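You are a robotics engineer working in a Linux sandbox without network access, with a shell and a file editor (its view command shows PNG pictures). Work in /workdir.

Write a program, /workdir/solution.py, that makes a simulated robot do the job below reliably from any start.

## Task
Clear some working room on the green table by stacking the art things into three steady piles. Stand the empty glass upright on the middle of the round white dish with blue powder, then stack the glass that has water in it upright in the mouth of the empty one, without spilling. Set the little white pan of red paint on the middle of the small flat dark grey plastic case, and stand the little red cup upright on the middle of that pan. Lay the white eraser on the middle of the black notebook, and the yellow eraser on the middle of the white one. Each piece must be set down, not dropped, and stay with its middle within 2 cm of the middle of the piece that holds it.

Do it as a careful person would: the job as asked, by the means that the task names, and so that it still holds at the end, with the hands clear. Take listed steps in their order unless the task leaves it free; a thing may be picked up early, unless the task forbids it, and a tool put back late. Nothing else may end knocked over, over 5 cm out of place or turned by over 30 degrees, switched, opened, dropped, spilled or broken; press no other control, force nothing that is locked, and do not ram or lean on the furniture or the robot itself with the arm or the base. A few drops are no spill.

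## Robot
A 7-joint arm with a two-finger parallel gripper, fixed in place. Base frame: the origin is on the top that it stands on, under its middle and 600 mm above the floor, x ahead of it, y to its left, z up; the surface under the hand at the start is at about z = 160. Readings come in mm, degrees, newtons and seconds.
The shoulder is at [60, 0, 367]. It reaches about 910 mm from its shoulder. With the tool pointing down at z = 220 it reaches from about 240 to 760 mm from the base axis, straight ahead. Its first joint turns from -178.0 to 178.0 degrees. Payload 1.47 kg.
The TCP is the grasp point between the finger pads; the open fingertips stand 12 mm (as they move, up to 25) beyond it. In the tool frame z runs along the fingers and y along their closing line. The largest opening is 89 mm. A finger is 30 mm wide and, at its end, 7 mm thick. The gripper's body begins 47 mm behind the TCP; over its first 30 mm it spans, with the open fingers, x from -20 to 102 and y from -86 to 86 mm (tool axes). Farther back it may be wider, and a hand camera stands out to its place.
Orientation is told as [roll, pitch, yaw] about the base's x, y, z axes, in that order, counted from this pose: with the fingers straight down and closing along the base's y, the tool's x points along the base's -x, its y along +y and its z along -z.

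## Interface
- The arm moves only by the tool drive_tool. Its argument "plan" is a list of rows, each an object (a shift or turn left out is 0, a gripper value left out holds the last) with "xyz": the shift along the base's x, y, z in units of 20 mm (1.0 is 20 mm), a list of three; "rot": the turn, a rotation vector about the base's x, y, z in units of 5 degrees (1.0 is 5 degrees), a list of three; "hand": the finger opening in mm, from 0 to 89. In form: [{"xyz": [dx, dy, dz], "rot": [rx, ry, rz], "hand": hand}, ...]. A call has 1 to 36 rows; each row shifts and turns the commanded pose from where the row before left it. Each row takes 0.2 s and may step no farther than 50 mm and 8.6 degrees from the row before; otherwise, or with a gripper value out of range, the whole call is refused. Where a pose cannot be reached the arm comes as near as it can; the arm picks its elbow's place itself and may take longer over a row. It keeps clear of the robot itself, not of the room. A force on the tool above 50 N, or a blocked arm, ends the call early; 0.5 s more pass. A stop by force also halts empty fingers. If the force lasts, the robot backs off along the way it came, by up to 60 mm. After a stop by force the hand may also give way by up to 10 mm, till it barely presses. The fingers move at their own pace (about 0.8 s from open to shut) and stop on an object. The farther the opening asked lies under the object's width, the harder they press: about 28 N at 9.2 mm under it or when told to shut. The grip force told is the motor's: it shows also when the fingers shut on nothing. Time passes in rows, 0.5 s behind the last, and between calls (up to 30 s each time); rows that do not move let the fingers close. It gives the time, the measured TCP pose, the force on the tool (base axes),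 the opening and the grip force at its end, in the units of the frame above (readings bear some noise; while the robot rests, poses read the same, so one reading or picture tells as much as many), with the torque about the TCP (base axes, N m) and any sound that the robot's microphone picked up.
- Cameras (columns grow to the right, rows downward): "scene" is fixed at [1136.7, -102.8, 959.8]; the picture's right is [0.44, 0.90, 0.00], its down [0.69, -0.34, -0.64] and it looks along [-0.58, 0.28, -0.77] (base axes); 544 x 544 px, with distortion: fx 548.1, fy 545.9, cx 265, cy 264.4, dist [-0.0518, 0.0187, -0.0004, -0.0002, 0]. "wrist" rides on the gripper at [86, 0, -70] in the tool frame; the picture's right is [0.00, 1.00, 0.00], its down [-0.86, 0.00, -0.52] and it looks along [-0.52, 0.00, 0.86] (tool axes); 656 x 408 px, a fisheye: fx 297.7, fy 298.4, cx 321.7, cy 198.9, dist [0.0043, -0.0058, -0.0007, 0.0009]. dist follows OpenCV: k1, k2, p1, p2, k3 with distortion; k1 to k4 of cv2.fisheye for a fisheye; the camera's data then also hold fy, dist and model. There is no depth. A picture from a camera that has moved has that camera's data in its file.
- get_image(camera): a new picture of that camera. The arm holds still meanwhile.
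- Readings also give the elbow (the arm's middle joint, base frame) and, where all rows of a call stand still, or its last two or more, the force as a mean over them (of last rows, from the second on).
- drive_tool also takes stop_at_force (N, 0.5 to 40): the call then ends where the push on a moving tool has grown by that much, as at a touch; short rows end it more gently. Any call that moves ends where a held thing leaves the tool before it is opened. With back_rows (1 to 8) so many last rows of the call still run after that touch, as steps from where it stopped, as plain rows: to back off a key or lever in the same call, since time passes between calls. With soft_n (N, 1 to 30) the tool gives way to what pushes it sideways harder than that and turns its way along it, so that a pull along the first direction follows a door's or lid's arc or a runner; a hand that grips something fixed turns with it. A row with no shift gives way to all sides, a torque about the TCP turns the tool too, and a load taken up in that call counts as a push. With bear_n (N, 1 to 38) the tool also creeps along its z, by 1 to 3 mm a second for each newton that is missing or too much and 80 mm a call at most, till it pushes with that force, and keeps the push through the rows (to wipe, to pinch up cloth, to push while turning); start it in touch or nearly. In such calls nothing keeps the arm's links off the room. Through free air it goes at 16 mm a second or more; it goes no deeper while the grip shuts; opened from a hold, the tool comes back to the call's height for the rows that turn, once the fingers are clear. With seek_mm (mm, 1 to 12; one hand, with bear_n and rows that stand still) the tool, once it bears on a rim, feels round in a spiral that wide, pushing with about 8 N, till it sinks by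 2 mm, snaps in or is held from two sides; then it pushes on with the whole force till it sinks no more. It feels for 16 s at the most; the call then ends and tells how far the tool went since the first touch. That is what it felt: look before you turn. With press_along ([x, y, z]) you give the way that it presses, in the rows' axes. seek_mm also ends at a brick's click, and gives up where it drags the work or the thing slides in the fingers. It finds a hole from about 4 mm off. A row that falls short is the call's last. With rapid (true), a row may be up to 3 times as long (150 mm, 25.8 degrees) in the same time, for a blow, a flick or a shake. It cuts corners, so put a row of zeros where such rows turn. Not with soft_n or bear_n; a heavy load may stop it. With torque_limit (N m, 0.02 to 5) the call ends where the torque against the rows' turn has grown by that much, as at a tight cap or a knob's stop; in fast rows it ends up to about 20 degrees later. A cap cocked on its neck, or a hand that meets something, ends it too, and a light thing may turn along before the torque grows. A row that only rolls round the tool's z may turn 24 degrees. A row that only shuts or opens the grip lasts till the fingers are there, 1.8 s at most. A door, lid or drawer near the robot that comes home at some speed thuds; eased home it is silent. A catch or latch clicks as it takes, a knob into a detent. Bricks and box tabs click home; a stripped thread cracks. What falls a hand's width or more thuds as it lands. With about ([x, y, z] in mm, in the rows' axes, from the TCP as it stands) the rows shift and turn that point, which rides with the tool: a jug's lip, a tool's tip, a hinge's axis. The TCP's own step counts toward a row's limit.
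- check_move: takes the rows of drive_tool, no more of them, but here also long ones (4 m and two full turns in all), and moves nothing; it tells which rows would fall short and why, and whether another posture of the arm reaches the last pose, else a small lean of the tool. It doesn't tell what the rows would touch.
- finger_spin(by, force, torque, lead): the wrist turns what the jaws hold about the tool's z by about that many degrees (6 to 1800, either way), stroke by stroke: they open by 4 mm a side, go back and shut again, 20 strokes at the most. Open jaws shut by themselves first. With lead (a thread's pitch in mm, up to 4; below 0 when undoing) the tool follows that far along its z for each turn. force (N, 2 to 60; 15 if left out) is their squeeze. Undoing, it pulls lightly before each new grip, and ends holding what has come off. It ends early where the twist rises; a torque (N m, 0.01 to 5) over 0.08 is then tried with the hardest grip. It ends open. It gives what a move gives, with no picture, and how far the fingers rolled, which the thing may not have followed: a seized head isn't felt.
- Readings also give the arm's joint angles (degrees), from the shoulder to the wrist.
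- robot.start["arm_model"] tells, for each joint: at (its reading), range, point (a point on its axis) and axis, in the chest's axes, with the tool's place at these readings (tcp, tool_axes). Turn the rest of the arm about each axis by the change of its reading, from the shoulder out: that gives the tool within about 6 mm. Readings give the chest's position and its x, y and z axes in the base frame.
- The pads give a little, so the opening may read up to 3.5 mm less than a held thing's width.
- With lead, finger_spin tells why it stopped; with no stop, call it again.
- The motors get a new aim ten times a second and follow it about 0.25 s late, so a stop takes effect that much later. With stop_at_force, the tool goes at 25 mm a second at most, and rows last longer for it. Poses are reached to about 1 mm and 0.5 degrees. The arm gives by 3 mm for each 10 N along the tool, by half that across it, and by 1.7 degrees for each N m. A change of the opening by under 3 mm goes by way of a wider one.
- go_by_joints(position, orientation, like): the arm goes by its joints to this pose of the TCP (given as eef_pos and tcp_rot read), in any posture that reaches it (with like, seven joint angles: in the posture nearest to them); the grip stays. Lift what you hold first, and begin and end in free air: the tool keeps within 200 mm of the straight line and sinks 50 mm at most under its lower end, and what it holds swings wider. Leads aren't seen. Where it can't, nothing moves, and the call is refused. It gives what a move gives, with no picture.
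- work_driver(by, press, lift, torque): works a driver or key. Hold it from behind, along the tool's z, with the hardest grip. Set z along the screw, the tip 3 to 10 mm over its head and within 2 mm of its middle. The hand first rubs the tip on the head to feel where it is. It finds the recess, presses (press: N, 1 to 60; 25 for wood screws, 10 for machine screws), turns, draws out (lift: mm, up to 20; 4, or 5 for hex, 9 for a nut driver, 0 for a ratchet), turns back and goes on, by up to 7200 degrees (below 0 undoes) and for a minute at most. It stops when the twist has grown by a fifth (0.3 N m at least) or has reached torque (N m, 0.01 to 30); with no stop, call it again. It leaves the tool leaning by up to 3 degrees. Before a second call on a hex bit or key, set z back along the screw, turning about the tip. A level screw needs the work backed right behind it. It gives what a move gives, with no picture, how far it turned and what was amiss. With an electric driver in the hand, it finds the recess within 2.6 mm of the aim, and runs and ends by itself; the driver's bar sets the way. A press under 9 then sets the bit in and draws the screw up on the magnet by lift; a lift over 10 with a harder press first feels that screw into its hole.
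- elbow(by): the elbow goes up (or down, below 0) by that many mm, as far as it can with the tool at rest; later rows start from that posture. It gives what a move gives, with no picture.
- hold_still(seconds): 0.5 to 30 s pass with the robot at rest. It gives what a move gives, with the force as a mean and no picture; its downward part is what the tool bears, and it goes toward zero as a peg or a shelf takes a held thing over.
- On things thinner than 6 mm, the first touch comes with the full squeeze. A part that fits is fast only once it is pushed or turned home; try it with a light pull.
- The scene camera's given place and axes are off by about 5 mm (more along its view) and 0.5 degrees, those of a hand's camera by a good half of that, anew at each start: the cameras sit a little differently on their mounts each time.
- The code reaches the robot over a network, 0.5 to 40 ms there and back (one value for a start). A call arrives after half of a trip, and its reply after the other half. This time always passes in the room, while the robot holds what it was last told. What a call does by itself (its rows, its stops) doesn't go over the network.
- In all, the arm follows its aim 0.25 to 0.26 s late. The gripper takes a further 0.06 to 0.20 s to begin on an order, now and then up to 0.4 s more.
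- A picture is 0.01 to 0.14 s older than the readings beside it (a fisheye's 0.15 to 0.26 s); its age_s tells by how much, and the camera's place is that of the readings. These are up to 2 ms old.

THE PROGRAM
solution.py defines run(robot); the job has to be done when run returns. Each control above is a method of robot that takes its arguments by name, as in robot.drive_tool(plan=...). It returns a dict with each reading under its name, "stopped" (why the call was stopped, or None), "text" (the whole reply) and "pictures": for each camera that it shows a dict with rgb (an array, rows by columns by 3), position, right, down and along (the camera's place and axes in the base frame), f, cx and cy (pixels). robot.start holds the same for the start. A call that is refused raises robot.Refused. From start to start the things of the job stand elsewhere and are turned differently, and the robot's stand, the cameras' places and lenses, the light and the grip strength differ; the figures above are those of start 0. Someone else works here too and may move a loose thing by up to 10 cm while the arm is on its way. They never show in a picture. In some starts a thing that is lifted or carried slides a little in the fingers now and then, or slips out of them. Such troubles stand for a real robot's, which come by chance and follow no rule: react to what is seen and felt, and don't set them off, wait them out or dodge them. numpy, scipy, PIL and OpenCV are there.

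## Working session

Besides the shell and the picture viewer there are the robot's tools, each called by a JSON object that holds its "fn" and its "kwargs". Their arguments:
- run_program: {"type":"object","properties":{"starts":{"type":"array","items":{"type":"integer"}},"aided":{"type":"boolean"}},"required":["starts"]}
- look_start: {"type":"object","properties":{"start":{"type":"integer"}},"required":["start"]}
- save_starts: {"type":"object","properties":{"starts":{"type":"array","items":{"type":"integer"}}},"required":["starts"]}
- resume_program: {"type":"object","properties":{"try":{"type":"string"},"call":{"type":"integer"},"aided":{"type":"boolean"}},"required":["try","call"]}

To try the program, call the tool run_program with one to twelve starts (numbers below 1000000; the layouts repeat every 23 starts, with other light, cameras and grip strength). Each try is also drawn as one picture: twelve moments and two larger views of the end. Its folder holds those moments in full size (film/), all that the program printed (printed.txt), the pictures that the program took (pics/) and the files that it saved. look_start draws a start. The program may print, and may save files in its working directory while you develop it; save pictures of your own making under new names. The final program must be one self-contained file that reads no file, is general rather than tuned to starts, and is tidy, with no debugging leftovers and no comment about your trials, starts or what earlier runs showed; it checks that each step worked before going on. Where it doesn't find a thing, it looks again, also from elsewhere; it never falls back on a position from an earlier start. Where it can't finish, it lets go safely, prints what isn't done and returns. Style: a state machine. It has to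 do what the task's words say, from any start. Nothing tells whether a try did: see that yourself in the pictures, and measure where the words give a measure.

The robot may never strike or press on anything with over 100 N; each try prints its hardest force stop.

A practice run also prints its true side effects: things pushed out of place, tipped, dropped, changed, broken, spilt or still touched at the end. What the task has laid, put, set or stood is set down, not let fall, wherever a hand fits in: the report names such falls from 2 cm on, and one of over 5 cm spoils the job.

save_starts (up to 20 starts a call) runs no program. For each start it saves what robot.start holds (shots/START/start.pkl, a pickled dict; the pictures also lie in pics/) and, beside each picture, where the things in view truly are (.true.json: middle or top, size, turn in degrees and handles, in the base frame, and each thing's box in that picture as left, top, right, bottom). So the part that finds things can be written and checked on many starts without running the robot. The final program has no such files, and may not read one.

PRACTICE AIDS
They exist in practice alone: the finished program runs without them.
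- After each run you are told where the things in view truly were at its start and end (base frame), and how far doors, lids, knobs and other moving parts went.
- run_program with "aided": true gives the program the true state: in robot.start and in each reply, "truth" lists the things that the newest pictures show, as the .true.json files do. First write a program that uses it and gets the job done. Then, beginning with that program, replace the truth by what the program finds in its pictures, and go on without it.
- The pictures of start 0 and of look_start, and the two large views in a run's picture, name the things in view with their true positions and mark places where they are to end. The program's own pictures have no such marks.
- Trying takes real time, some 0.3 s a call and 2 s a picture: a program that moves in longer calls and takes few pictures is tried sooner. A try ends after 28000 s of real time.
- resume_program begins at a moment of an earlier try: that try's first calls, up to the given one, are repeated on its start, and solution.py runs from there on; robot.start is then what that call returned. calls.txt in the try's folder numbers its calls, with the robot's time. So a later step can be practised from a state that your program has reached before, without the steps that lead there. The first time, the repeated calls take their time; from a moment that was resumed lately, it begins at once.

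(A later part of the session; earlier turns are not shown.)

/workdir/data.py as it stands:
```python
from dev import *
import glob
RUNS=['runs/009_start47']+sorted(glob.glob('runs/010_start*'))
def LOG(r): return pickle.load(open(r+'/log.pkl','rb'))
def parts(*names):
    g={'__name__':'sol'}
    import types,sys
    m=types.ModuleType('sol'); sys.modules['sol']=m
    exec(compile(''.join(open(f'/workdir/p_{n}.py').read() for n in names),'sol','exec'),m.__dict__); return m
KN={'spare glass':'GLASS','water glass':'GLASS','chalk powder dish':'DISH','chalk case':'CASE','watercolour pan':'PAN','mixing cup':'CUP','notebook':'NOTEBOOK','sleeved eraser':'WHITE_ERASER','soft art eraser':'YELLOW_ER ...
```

```bash
cd /workdir && cat sim.py sv.py; ls runs | tail -30
```

```text
"""Offline kinematic harness: real survey pictures give the fixtures, sightings come from the truth."""
from data import *
import sys,re,os,copy
S=parts('head','post','arm','eye','world','plan','job')
TN={'dish':'chalk powder dish','grey case':'chalk case','notebook':'notebook','empty glass':'spare glass','glass of water':'water glass','paint pan':'watercolour pan','red cup':'mixing cup','white eraser':'sleeved eraser','yellow eraser':'soft art eraser'}
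def world(r):
    f=r+'/world.pkl'
    if os.path.exists(f): return pickle.load(open(f,'rb'))
    L=LOG(r); E=[e for e in L if e[0]=='survey'][:6] or L[2:8]
    class R: start={}
    J=S.Job(R); pics=[e[1] for e in E]; me=S.find_mount_error(pics); V=[S.View(p,89,me) for p in pics]
    st=int(re.search(r'start(\d+)',r).group(1)); J.table.find_middle([S.View(p) for p in pickle.load(open(f'shots/{st%23}/start.pkl','rb'))['pictures'].values()])
    J.table.locate(V); J.table.map_fixtures(V)
    tr={t['name']:t for e in E for t in e[3] or []}
    w=dict(middle=J.table.middle,fix=[f.__dict__ for f in J.table.fixtures],cl=J.table.clutter.__dict__,th={t.name:(np.array(tr[TN[t.name]]['centre'][:2]) if t.kind is S.GLASS else t.xy,t.yaw) for t in J.table.things},layout=st%23)
    pickle.dump(w,open(f,'wb')); return w
def FP(d): f=S.Footprint.__new__(S.Footprint); f.__dict__.update(d); return f
class FArm:
    def __init__(s,J): s.J=J; s.opening=89.; s.minroom=(99,''); s.len=0; s.high=0
    position=property(lambda s:s.aim[:3]); pose=property(lambda s:s.aim)
    def move(s,g,speed=0,touch=None):
        J=s.J; P=np.linspace(s.aim,g,int(S.span_of(g-s.aim)/10)+2); s.len+=S.span_of(g-s.aim)
        ob=J.table.obstacles(J.piece); fr=S.arm_gaps(P,s.opening,ob).min()
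        if fr<s.minroom[0]: s.minroom=(round(fr),J.st,J.piece and J.piece.name)
        if not S.Posture(P).feasible.all(): J.notes.append(('infeas',J.st,J.piece and J.piece.name,np.round(S.Posture(P).joints[~S.Posture(P).feasible][0]).tolist()))
        s.aim=g.copy()
        if J.grip: s.high=max(s.high,g[2]-J.grip.drop-160)
        if touch and J.grip: s.aim[2]=J.target[2]; return 'touch'
    def set_opening(s,w): s.opening=s.J.plan.width if s.J.plan and w<s.J.plan.width-5 and s.J.st=='take' else w
class Job(S.Job):
    def survey(s):
        s.arm.aim=s.lookout(690,20,31); s.glasses_told=False; return S.State.NEXT_STEP
    def picture(s): return None
    def look(s):
        class V: hide=lambda *a:None
        return V()
    def measure_held_glass(s,v): return np.r_[s.piece.xy,s.piece.foot]
def go(w,rng=None,verbose=False):
    class R: start={}; Refused=KeyError
    J=Job(R); J.arm=FArm(J); J.notes=[]; T=J.table; T.middle=w['middle']; T.fixtures=[FP(d) for d in w['fix']]; T.clutter=FP(w['cl'])
    for t in T.things: t.xy,t.yaw=w['th'][t.name]; t.foot=160.
    moved=''
    while rng is not None and not moved:
        t=T.things[rng.integers(9)]; old=t.xy; t.xy=old+rng.uniform(30,100)*S.unit(rng.uniform(0,360))
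        pts=S.box_points(np.array([(-t.kind.size[0]/2,t.kind.size[0]/2),(-t.kind.size[1]/2,t.kind.size[1]/2),(0,1)]),10)
        pts=t.xy+pts[:,:1]*S.unit(t.yaw)+pts[:,1:2]*S.unit(t.yaw+90)
        loc=(t.xy-S.SHOULDER[:2])@S.unit(0 if w['middle']>-10 else -45)
        if min(o.gap(pts).min() for o in T.obstacles(t)+[T.clutter])>8 and S.distance(t.xy,S.SHOULDER)<895 and loc>320: moved=f'{t.name}->{np.round(t.xy)}'
        else: t.xy=old
    T.sight=lambda *a,**k:True; T.clutter_near=lambda *a:T.clutter
    S.wateriness=lambda v,xy,f:0.04 if xy is J.full.xy else 0; S.search=lambda *a:[1]; S.View=lambda *a:None
    plans=[]; out=[]; S.print=lambda x:out.append(x) if not x.startswith(('The ','All')) else 0
    for st in S.State:
        if st is not S.State.DONE:
            def mk(n,f):
                def g():
                    J.st=n
                    if n=='take': p=J.plan; plans.append(f'{p.pose[4]:.0f}/{S.wrap(p.pose[3]-S.bearing(p.pose)):.0f}')
                    return f()
                return g
            setattr(J,st.name.lower(),mk(st.name.lower(),getattr(J,st.name.lower())))
    t0=time.time(); J.run()
    print(w['layout'],moved,' '.join(plans),'room',J.arm.minroom,'len',round(J.arm.len),'high',round(J.arm.high),'t',round(time.time()-t0),J.notes[:2] or '',sorted(set(out))[:3] or '',flush=True)
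if __name__=='__main__':
    W={}
    for r in sorted(glob.glob('runs/*_start*')):
        if r>='runs/009' and os.path.exists(r+'/log.pkl'):
            st=int(re.search(r'start(\d+)',r).group(1))
            if st%23 not in W: W[st%23]=world(r)
    seed=int(sys.argv[1]); lay=list(map(int,sys.argv[2:])) or sorted(W)
    rng=np.random.default_rng(seed) if seed else None
    for l in lay: go(W[l],rng)
from data import *
import sys
S=parts('head','post','arm','eye','world','plan')
def mount(run):
    import re
    return np.array(eval(re.search(r'mount (\[.*?\])',open(f'runs/{run}/trace.txt').read()).group(1)))
KIND={'empty glass':S.GLASS,'glass of water':S.GLASS,'paint pan':S.PAN,'red cup':S.CUP,'white eraser':S.WHITE_ERASER,'yellow eraser':S.YELLOW_ERASER}
def view(run,e):
    st,pic,rd,tr,nm,g=e
    v=S.View(pic,rd['opening'],mount(run))
    if g and KIND[nm] is not S.GLASS:
        A=S.Arm.__new__(S.Arm); A.reading=rd
        v.hide(S.Grip(S.Thing('c',KIND[nm]),None,39,55,*g).load_points(A.pose[None])[0])
    return v
def draw(run,e,k=1):
    v=view(run,e); im=e[1]['rgb'][:,:,::-1].copy()
    cs,_=cv2.findContours(v.usable,cv2.RETR_LIST,cv2.CHAIN_APPROX_NONE)
    im=cv2.resize(im,None,fx=k,fy=k,interpolation=cv2.INTER_CUBIC)
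    cv2.polylines(im,[(c*k).astype(np.int32) for c in cs],True,(0,255,255),1)
    return im
if __name__=='__main__':
    run=sys.argv[1]; L=LOG('runs/'+run); ims=[]
    for i in map(int,sys.argv[2:]):
        im=draw(run,L[i]); cv2.putText(im,f'{i} {L[i][0]}',(5,15),0,0.5,(0,255,255),1); ims.append(im)
    cv2.imwrite('v/a.png',mont(ims,min(2,len(ims))))
010_start60
010_start61
010_start63
010_start66
011_start0
012_start70
013_start71
013_start72
013_start73
013_start74
013_start75
013_start76
013_start77
013_start78
013_start79
013_start80
014_start73
015_start74
016_start81
016_start82
016_start83
016_start84
016_start85
016_start86
016_start87
016_start88
016_start89
016_start90
016_start91
016_start94
```

```bash
cd /workdir && sed -n 1,60p runs/016_start83/trace.txt | cut -c1-200; echo ......; for r in runs/016_* runs/013_*; do awk -v r=$r '/^[A-Z_]+ /{st=$1} st=="CHECK" && /sight/{print r, $0}' $r/trace.txt; done | grep -E 'sight (dish|grey|notebook|paint pan|white|empty)' | sed -e 's/runs\///' -e 's/ sight//' | awk '{k=$2$3; print}' | sort -k2,3 -s | cut -c1-140 | head -150
```

```text
SURVEY 
  #1 go_by 3.5 [446.6, 164.1, 469.9] F [-0.1, 0.6, 1.1] op 88.6 j [21.0, -28.0, 1.0, 128.0, 1.0, 58.0, -1.0]   
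  #2 drive 4.3 [446.6, 164.5, 469.8] F [0.2, -0.4, 0.6] op 88.6 j [21.0, -28.0, 1.0, 128.0, 1.0, 58.0, -1.0]   
  #3 drive 6.5 [355.6, 297.7, 469.3] F [0.2, 0.4, -0.3] op 88.6 j [32.0, -29.0, 10.0, 128.0, 7.0, 59.0, -5.0]   
  #4 picture 0
  #5 drive 8.7 [447.2, 164.6, 470.9] F [-0.2, 0.1, -0.6] op 88.6 j [22.0, -28.0, 1.0, 128.0, 1.0, 58.0, -0.0]   
  #6 picture 1
  #7 drive 10.9 [478.6, 8.8, 469.4] F [0.2, 0.5, 0.0] op 88.6 j [10.0, -29.0, -7.0, 128.0, -5.0, 59.0, 4.0]   
  #8 picture 2
  #9 drive 14.1 [749.3, 36.7, 468.8] F [0.2, -0.1, -0.2] op 88.6 j [10.0, 20.0, -8.0, 81.0, 4.0, 49.0, -2.0]   
  #10 picture 3
  #11 drive 16.7 [695.0, 270.2, 469.7] F [-0.8, 0.2, 0.0] op 88.6 j [22.0, 19.0, 1.0, 81.0, -1.0, 49.0, 1.0]   
  #12 picture 4
  #13 drive 19.4 [564.6, 470.7, 469.3] F [-0.6, 0.8, 0.5] op 88.6 j [35.0, 20.0, 10.0, 80.0, -5.0, 49.0, 3.0]   
  #14 picture 5
  mount [1.9, 0.3, -1.2] mid 23.1 160.0 [('dish', [2.0, 0.8]), ('grey case', [3.0, 0.3]), ('notebook', [3.5, 1.8]), ('empty glass', [2.5, 0.3]), ('glass of water', [2.5, 0.3]), ('paint pan', [3.0, 0.8
NEXT_STEP 
TELL_GLASSES empty glass
  #15 drive 52.5 [723.4, 237.1, 298.2] F [-0.8, -0.6, -0.2] op 88.6 j [20.0, 27.0, -0.0, 104.0, 3.0, 9.0, -3.0]   
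  #16 picture 6
  sight glass of water True [721.0, 237.3] 160.0 err [1.0, 0.3] scores [0.91, 0.29]
  tint 0.053
  #17 drive 55.6 [586.3, 285.5, 299.6] F [0.0, -0.3, -0.3] op 88.6 j [26.0, 11.0, 3.0, 136.0, 3.0, -16.0, -3.0]   
  #18 picture 7
  sight empty glass True [585.3, 286.1] 160.0 err [1.3, 0.1] scores [0.95]
  tint -0.004
NEXT_STEP empty glass
APPROACH empty glass
  #19 drive 57.3 [585.4, 286.0, 299.4] F [0.4, -0.8, 0.3] op 88.6 j [26.0, 11.0, 3.0, 136.0, 3.0, -16.0, -3.0]   
  #20 picture 8
  sight empty glass True [585.0, 286.2] 160.0 err [1.0, 0.2] scores [0.95]
TAKE empty glass
  plan [585.0, 286.2, 239.0, 28.6, 50.0] w 78.5 open 89.0 ahead 0 turn 0 room [55.0]
  #21 drive 58.9 [585.4, 286.0, 299.4] F [0.5, 0.0, -0.3] op 88.6 j [26.0, 11.0, 3.0, 136.0, 3.0, -16.0, -3.0]   
  #22 drive 60.7 [585.5, 286.1, 283.7] F [-0.3, 0.4, 0.7] op 88.6 j [26.0, 14.0, 3.0, 136.0, 3.0, -20.0, -3.0] 3.0  
  #23 drive 67.4 [585.6, 286.4, 239.2] F [-0.5, -0.4, 0.6] op 88.6 j [26.0, 21.0, 3.0, 136.0, 3.0, -27.0, -3.0] 3.0  
  #24 drive 68.6 [585.4, 286.5, 239.3] F [-0.7, -0.4, -0.2] op 79.4 j [26.0, 21.0, 3.0, 136.0, 3.0, -27.0, -3.0]   
  #25 drive 70.3 [585.8, 286.0, 268.3] F [1.5, -0.5, -3.1] op 79.4 j [26.0, 16.0, 3.0, 136.0, 3.0, -22.0, -3.0]   
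CARRY empty glass
  SETBACK there is no way for the arm
RECOVER empty glass
  #26 drive 72.1 [585.1, 285.9, 272.6] F [0.3, -0.6, -2.9] op 79.4 j [26.0, 15.0, 3.0, 136.0, 3.0, -22.0, -3.0]   
CARRY empty glass
  SETBACK there is no way for the arm
RECOVER empty glass
  #27 drive 74.0 [585.3, 286.2, 273.6] F [-0.1, 0.2, -1.8] op 79.4 j [25.0, 15.0, 4.0, 136.0, 2.0, -21.0, -2.0]   
CARRY empty glass
  SETBACK there is no way for the arm
RECOVER empty glass
CARRY empty glass
  SETBACK there is no way for the arm
RECOVER empty glass
CARRY empty glass
  SETBACK there is no way for the arm
RECOVER empty glass
CARRY empty glass
  SETBACK there is no way for the arm
RECOVER empty glass
CARRY empty glass
  SETBACK there is no way for the arm
......
016_start81   dish True [741.7, -309.3] 160.0 err [-0.3, -1.3] scores [0.47]
016_start82   dish True [841.8, 232.1] 160.0 err [2.8, 0.1] scores [0.48]
016_start84   dish True [740.9, 219.5] 160.0 err [0.9, -0.5] scores [0.49]
016_start85   dish True [715.1, 255.5] 160.0 err [1.1, 0.5] scores [0.47]
016_start86   dish True [834.5, 279.6] 160.0 err [1.5, 0.6] scores [0.48]
016_start87   dish True [861.5, 311.0] 160.0 err [1.5, 1.0] scores [0.47]
016_start88   dish True [812.1, 214.7] 160.0 err [1.1, 0.7] scores [0.5]
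016_start89   dish True [817.6, 274.4] 160.0 err [-1.4, 0.4] scores [0.48]
016_start90   dish True [818.2, 272.8] 160.0 err [1.2, 0.8] scores [0.48]
016_start91   dish True [881.9, 187.1] 160.0 err [0.9, 0.1] scores [0.49]
016_start94   dish True [687.8, -392.1] 160.0 err [-0.2, -0.1] scores [0.48]
013_start71   dish True [688.5, -386.8] 160.0 err [0.5, 5.2] scores [0.49]
013_start72   dish True [725.0, 202.6] 160.0 err [-3.0, 0.6] scores [0.53]
013_start73   dish True [806.9, 325.0] 160.0 err [0.9, 3.0] scores [0.45]
013_start74   dish True [818.5, 240.7] 160.0 err [0.5, -2.3] scores [0.48]
013_start75   dish True [846.2, 350.4] 160.0 err [2.2, -4.6] scores [0.47]
013_start76   dish True [737.2, 174.4] 160.0 err [-2.8, 4.4] scores [0.46]
013_start77   dish True [795.8, 258.7] 160.0 err [-3.2, 5.7] scores [0.47]
013_start78   dish True [844.3, 330.3] 160.0 err [-0.7, 5.3] scores [0.47]
013_start79   dish True [815.5, 265.0] 160.0 err [0.5, -1.0] scores [0.47]
013_start80   dish True [674.5, 306.9] 160.0 err [2.5, -3.1] scores [0.45]
016_start81   empty glass True [741.2, -309.7] 169.0 err [-0.8, -0.7] scores [0.89]
016_start81   empty glass False [741.2, -309.7] 169.0 err [-0.8, -0.7] scores []
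016_start82   empty glass True [842.0, 231.6] 169.0 err [1.0, -0.4] scores [0.81]
016_start82   empty glass False [842.0, 231.6] 169.0 err [1.0, -0.4] scores [0.17]
016_start84   empty glass True [740.5, 219.6] 169.0 err [0.5, -0.4] scores [0.78]
016_start84   empty glass False [735.7, 223.8] 175.0 err [-0.3, 0.8] scores [0.17]
016_start85   empty glass True [715.4, 256.0] 169.0 err [0.4, 1.0] scores [0.82]
016_start85   empty glass False [715.4, 256.0] 174.4 err [1.4, 1.0] scores []
016_start86   empty glass True [835.0, 280.2] 169.0 err [1.0, 0.2] scores [0.9]
016_start86   empty glass False [835.0, 280.2] 169.0 err [1.0, 0.2] scores []
016_start87   empty glass True [862.3, 309.8] 169.0 err [0.3, -0.2] scores [0.85]
016_start87   empty glass False [862.3, 309.8] 169.0 err [0.3, -0.2] scores []
016_start88   empty glass True [812.4, 214.9] 169.0 err [-0.6, 0.9] scores [0.88]
016_start88   empty glass False [812.4, 214.9] 169.0 err [0.4, 0.9] scores []
016_start89   empty glass True [817.5, 274.4] 169.0 err [-1.5, -0.6] scores [0.82]
016_start89   empty glass False [817.1, 275.9] 169.0 err [-0.9, -0.1] scores []
016_start90   empty glass True [818.0, 273.3] 169.0 err [1.0, 1.3] scores [0.82]
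016_start90   empty glass False [818.0, 273.3] 169.0 err [1.0, 0.3] scores []
016_start91   empty glass True [881.6, 187.6] 169.0 err [0.6, 0.6] scores [0.81]
016_start91   empty glass False [884.0, 186.4] 169.0 err [2.0, 0.4] scores [0.17]
016_start94   empty glass True [687.7, -392.2] 169.0 err [-1.3, 0.8] scores [0.77]
016_start94   empty glass False [687.7, -392.2] 169.0 err [-1.3, 0.8] scores [0.24]
013_start71   empty glass True [689.7, -392.2] 169.0 err [-0.3, -0.2] scores [0.86]
013_start72   empty glass True [730.1, 202.6] 169.0 err [0.1, 0.6] scores [0.85]
013_start73   empty glass True [806.3, 320.1] 169.0 err [-0.7, 0.1] scores [0.78]
013_start74   empty glass True [818.8, 243.6] 169.0 err [-0.2, 0.6] scores [0.83]
013_start75   empty glass True [843.3, 353.8] 169.0 err [-0.7, -0.2] scores [0.78]
013_start76   empty glass True [740.4, 171.6] 169.0 err [0.4, 0.6] scores [0.76]
013_start77   empty glass True [798.8, 254.9] 169.0 err [-1.2, 0.9] scores [0.81]
013_start78   empty glass True [845.7, 325.0] 169.0 err [-0.3, 0.0] scores [0.8]
013_start79   empty glass True [816.3, 269.2] 169.0 err [-0.7, 1.2] scores [0.84]
013_start80   empty glass True [674.6, 310.7] 169.0 err [0.6, 0.7] scores [0.88]
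016_start81   grey case True [575.7, -174.8] 160.0 err [-18.3, -4.8] scores [0.54]
016_start81   grey case True [598.7, -183.3] 160.0 err [4.7, -13.3] scores [0.54]
016_start81   grey case True [598.7, -183.8] 160.0 err [4.7, -13.8] scores [0.53]
016_start81   grey case True [598.7, -183.3] 160.0 err [4.7, -13.3] scores [0.54]
016_start81   grey case True [599.2, -183.8] 160.0 err [5.2, -13.8] scores [0.52]
016_start81   grey case False [593.7, -170.3] 160.0 err [-0.3, -0.3] scores []
016_start82   grey case True [535.3, 296.6] 160.0 err [-7.7, -20.4] scores [0.58]
016_start84   grey case True [567.9, 270.5] 160.0 err [1.9, -16.5] scores [0.59]
016_start84   grey case True [566.9, 271.0] 160.0 err [0.9, -16.0] scores [0.6]
016_start84   grey case True [552.9, 271.5] 160.0 err [-13.1, -15.5] scores [0.56]
016_start85   grey case False [605.1, 269.5] 160.0 err [2.1, 1.5] scores []
016_start86   grey case True [539.0, 214.6] 160.0 err [2.0, -0.4] scores [0.57]
016_start87   grey case True [679.0, 184.0] 160.0 err [8.0, -13.0] scores [0.54]
016_start87   grey case True [667.5, 179.5] 160.0 err [-3.5, -17.5] scores [0.61]
016_start88   grey case False [578.6, 275.7] 160.0 err [-0.4, -0.3] scores []
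016_start89   grey case True [551.6, 293.4] 160.0 err [11.6, -6.6] scores [0.53]
016_start89   grey case False [539.1, 299.9] 160.0 err [-0.9, -0.1] scores []
016_start90   grey case False [596.2, 266.8] 160.0 err [1.2, 0.8] scores []
016_start91   grey case True [564.9, 230.1] 160.0 err [-1.1, -21.9] scores [0.54]
016_start94   grey case False [484.8, -268.1] 160.0 err [-0.2, 0.9] scores []
016_start81   notebook True [682.2, 10.7] 160.0 err [-4.8, -2.3] scores [0.88]
016_start82   notebook True [518.3, 486.6] 160.0 err [1.3, -1.4] scores [0.94]
016_start84   notebook True [496.9, 473.5] 160.0 err [1.9, 1.5] scores [0.93]
016_start85   notebook True [520.1, 430.0] 160.0 err [5.1, 1.0] scores [0.95]
016_start86   notebook True [524.0, 422.6] 160.0 err [3.0, 1.6] scores [0.95]
016_start87   notebook True [459.0, 473.0] 160.0 err [-1.0, 4.0] scores [0.85]
016_start88   notebook True [472.1, 451.7] 160.0 err [0.1, -0.3] scores [0.75]
016_start89   notebook True [551.1, 527.9] 160.0 err [-3.9, -0.1] scores [0.87]
016_start90   notebook True [598.7, 495.3] 160.0 err [0.7, 3.3] scores [0.77]
016_start91   notebook True [520.4, 460.1] 160.0 err [1.4, 0.1] scores [0.87]
016_start94   notebook True [676.8, -2.6] 160.0 err [-0.2, 3.4] scores [0.93]
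013_start71   notebook True [676.0, -2.3] 160.0 err [-1.0, 3.7] scores [0.93]
013_start72   notebook True [495.5, 460.1] 160.0 err [1.5, 0.1] scores [0.92]
013_start73   notebook True [473.9, 521.5] 160.0 err [2.9, 2.5] scores [0.83]
013_start74   notebook True [458.5, 467.2] 160.0 err [-1.5, 4.2] scores [0.86]
013_start75   notebook True [512.7, 522.9] 160.0 err [-1.3, -3.1] scores [0.86]
013_start76   notebook True [692.7, 449.4] 160.0 err [0.7, -1.6] scores [0.93]
013_start77   notebook True [484.8, 494.7] 160.0 err [-2.2, -0.3] scores [0.84]
013_start78   notebook True [442.3, 503.8] 160.0 err [-3.7, 0.8] scores [0.75]
013_start79   notebook True [493.5, 439.0] 160.0 err [-1.5, -1.0] scores [0.92]
016_start81   paint pan True [594.5, -172.9] 172.0 err [0.5, -0.9] scores [0.68]
016_start81   paint pan True [593.3, -171.0] 172.0 err [0.3, -1.0] scores [0.68]
016_start81   paint pan True [593.8, -170.7] 172.0 err [-0.2, -0.7] scores [0.68]
016_start81   paint pan True [593.5, -170.2] 172.0 err [-0.5, -0.2] scores [0.67]
016_start81   paint pan True [594.7, -171.7] 172.0 err [-0.3, -0.7] scores [0.69]
016_start81   paint pan True [594.9, -172.3] 172.0 err [-0.1, -1.3] scores [0.68]
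016_start81   paint pan False [595.9, -172.3] 172.0 err [0.9, -1.3] scores []
016_start82   paint pan True [544.0, 317.3] 172.0 err [1.0, 0.3] scores [0.66]
016_start84   paint pan True [568.1, 288.6] 172.0 err [1.1, 1.6] scores [0.65]
016_start84   paint pan True [567.0, 288.7] 172.0 err [1.0, 1.7] scores [0.65]
016_start84   paint pan True [567.8, 286.9] 172.0 err [0.8, 1.9] scores [0.65]
016_start85   paint pan True [605.7, 271.2] 172.0 err [0.7, 1.2] scores [0.67]
016_start85   paint pan False [606.2, 271.2] 172.0 err [1.2, 1.2] scores []
016_start86   paint pan True [539.9, 215.6] 172.0 err [1.9, 0.6] scores [0.67]
016_start86   paint pan False [539.9, 216.1] 172.0 err [1.9, 1.1] scores []
016_start87   paint pan True [673.8, 196.6] 172.0 err [0.8, 0.6] scores [0.67]
016_start87   paint pan True [672.1, 198.1] 172.0 err [1.1, 1.1] scores [0.67]
016_start88   paint pan True [576.5, 278.5] 172.0 err [-0.5, 0.5] scores [0.65]
016_start88   paint pan False [576.5, 278.5] 172.0 err [-0.5, 0.5] scores []
016_start89   paint pan True [539.3, 300.5] 172.0 err [-1.7, 0.5] scores [0.66]
016_start89   paint pan True [539.6, 300.9] 172.0 err [-1.4, 0.9] scores [0.66]
016_start89   paint pan False [540.6, 300.4] 172.0 err [-0.4, 0.4] scores []
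016_start90   paint pan True [596.6, 269.0] 172.0 err [0.6, 2.0] scores [0.65]
016_start90   paint pan False [598.1, 268.5] 172.0 err [2.1, 1.5] scores []
016_start91   paint pan True [567.5, 249.1] 172.0 err [1.5, -0.9] scores [0.65]
016_start94   paint pan True [486.0, -267.4] 172.0 err [0.0, -0.4] scores [0.64]
016_start94   paint pan False [487.5, -266.9] 172.0 err [1.5, 0.1] scores []
013_start71   paint pan True [485.8, -266.5] 172.0 err [-0.2, 1.5] scores [0.65]
013_start72   paint pan True [581.9, 281.8] 172.0 err [1.9, -0.2] scores [0.65]
013_start73   paint pan True [533.1, 311.9] 172.0 err [-0.9, -0.1] scores [0.65]
013_start74   paint pan True [637.7, 272.8] 172.0 err [-0.3, 0.8] scores [0.64]
013_start75   paint pan True [562.9, 287.5] 172.0 err [-1.1, 1.5] scores [0.65]
013_start76   paint pan True [571.5, 273.9] 172.0 err [0.5, -0.1] scores [0.64]
013_start77   paint pan True [595.8, 345.5] 172.0 err [-0.2, 0.5] scores [0.66]
013_start78   paint pan True [591.2, 322.3] 172.0 err [1.2, -0.7] scores [0.65]
013_start79   paint pan True [532.8, 156.3] 172.0 err [-0.2, 0.3] scores [0.63]
016_start81   white eraser True [680.6, 7.7] 173.0 err [-1.4, -1.3] scores [0.67]
016_start81   white eraser False [681.1, 10.2] 173.0 err [0.1, 1.2] scores []
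016_start82   white eraser True [519.8, 487.7] 173.0 err [1.8, -0.3] scores [0.66]
016_start82   white eraser False [520.3, 487.2] 173.0 err [2.3, -0.8] scores []
016_start84   white eraser True [498.7, 473.7] 173.0 err [1.7, -0.3] scores [0.66]
016_start84   white eraser True [548.6, 606.1] 160.0 err [51.6, 132.1] scores [0.67]
016_start85   white eraser True [522.1, 430.1] 173.0 err [2.1, 0.1] scores [0.65]
016_start85   white eraser False [520.6, 430.1] 173.0 err [1.6, 0.1] scores []
016_start86   white eraser True [525.1, 422.1] 173.0 err [1.1, 1.1] scores [0.67]
016_start86   white eraser False [524.6, 421.6] 173.0 err [-0.4, 0.6] scores []
016_start87   white eraser True [459.9, 474.1] 173.0 err [0.9, 2.1] scores [0.67]
016_start87   white eraser False [459.4, 472.6] 173.0 err [0.4, 0.6] scores []
016_start88   white eraser True [471.8, 452.0] 173.0 err [-0.2, 1.0] scores [0.67]
016_start88   white eraser False [471.8, 452.0] 173.0 err [-0.2, 1.0] scores []
016_start89   white eraser True [551.1, 528.9] 173.0 err [0.1, 0.9] scores [0.69]
016_start89   white eraser False [551.1, 527.9] 173.0 err [0.1, -0.1] scores []
016_start90   white eraser True [598.9, 494.0] 173.0 err [0.9, 0.0] scores [0.67]
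016_start90   white eraser False [600.4, 494.5] 173.0 err [2.4, 1.5] scores []
016_start91   white eraser True [520.7, 458.5] 173.0 err [-0.3, -0.5] scores [0.66]
016_start91   white eraser False [522.2, 459.5] 173.0 err [1.2, 0.5] scores []
016_start94   white eraser True [677.7, -2.4] 173.0 err [-0.3, 0.6] scores [0.67]
```

```bash
cd /workdir && grep -n -B3 -A1 'white eraser True \[548' runs/016_start84/trace.txt | cut -c1-160; grep -h 'sight white eraser' runs/01[36]*/trace.txt | cut -c1-110 | awk '{print $NF, $(NF-1), $7}' | tr '\n' ';' | cut -c1-2500
```

```text
419-CHECK yellow eraser
420-  #236 picture 71
421-  sight yellow eraser True [499.1, 472.6] 185.0 err [0.1, -0.4] scores [0.65]
422:  sight white eraser True [548.6, 606.1] 160.0 err [51.6, 132.1] scores [0.67]
423-  SETBACK the yellow eraser is 142 mm off the middle of the white eraser
[0.88] scores 160.0;[0.66] scores 173.0;[0.68] scores 173.0;[0.9] scores 160.0;[0.66] scores 173.0;0.56] [0.67, 173.0;[0.88] scores 160.0;[0.68] scores 173.0;[0.69] scores 173.0;[0.88] scores 160.0;[0.66] scores 173.0;[0.64] scores 173.0;[0.89] scores 160.0;[0.68] scores 173.0;[0.69] scores 173.0;0.6] [0.9, 160.0;[0.67] scores 173.0;0.56] [0.68, 173.0;[0.89] scores 160.0;[0.67] scores 173.0;[0.69] scores 173.0;[0.9] scores 160.0;[0.65] scores 173.0;[0.66] scores 173.0;[0.88] scores 160.0;[0.67] scores 173.0;[0.69] scores 173.0;0.55] [0.92, 160.0;[0.67] scores 173.0;[0.57] scores 173.0;[] scores 173.0;[0.87] scores 160.0;[0.66] scores 173.0;[0.69] scores 173.0;[] scores 173.0;[0.89] scores 160.0;[0.66] scores 173.0;[0.68] scores 173.0;[0.67] scores 160.0;[] scores 160.0;[] scores 160.0;[] scores 160.0;[0.55] scores 173.0;[] scores 173.0;[] scores 173.0;[] scores 173.0;[0.88] scores 160.0;[0.65] scores 173.0;[0.68] scores 173.0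;[] scores 173.0;[0.89] scores 160.0;[0.67] scores 173.0;[0.67] scores 173.0;[] scores 173.0;[0.91] scores 160.0;[0.67] scores 173.0;[0.68] scores 173.0;[] scores 173.0;[0.84] scores 160.0;[0.67] scores 173.0;[0.68] scores 173.0;[] scores 173.0;0.62] [0.88, 160.0;[0.69] scores 173.0;[0.69] scores 173.0;[] scores 173.0;[0.92] scores 160.0;[0.67] scores 173.0;[0.69] scores 173.0;[] scores 173.0;[0.89] scores 160.0;[0.66] scores 173.0;[0.69] scores 173.0;[] scores 173.0;[0.91] scores 160.0;[0.67] scores 173.0;[0.68] scores 173.0;[] scores 173.0;
```

```bash
cd /workdir && OMP_NUM_THREADS=1 python sv.py 016_start84 71 && cat data.py
```

```text
from dev import *
import glob
RUNS=['runs/009_start47']+sorted(glob.glob('runs/010_start*'))
def LOG(r): return pickle.load(open(r+'/log.pkl','rb'))
def parts(*names):
    g={'__name__':'sol'}
    import types,sys
    m=types.ModuleType('sol'); sys.modules['sol']=m
    exec(compile(''.join(open(f'/workdir/p_{n}.py').read() for n in names),'sol','exec'),m.__dict__); return m
KN={'spare glass':'GLASS','water glass':'GLASS','chalk powder dish':'DISH','chalk case':'CASE','watercolour pan':'PAN','mixing cup':'CUP','notebook':'NOTEBOOK','sleeved eraser':'WHITE_ERASER','soft art eraser':'YELLOW_ERASER'}
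```

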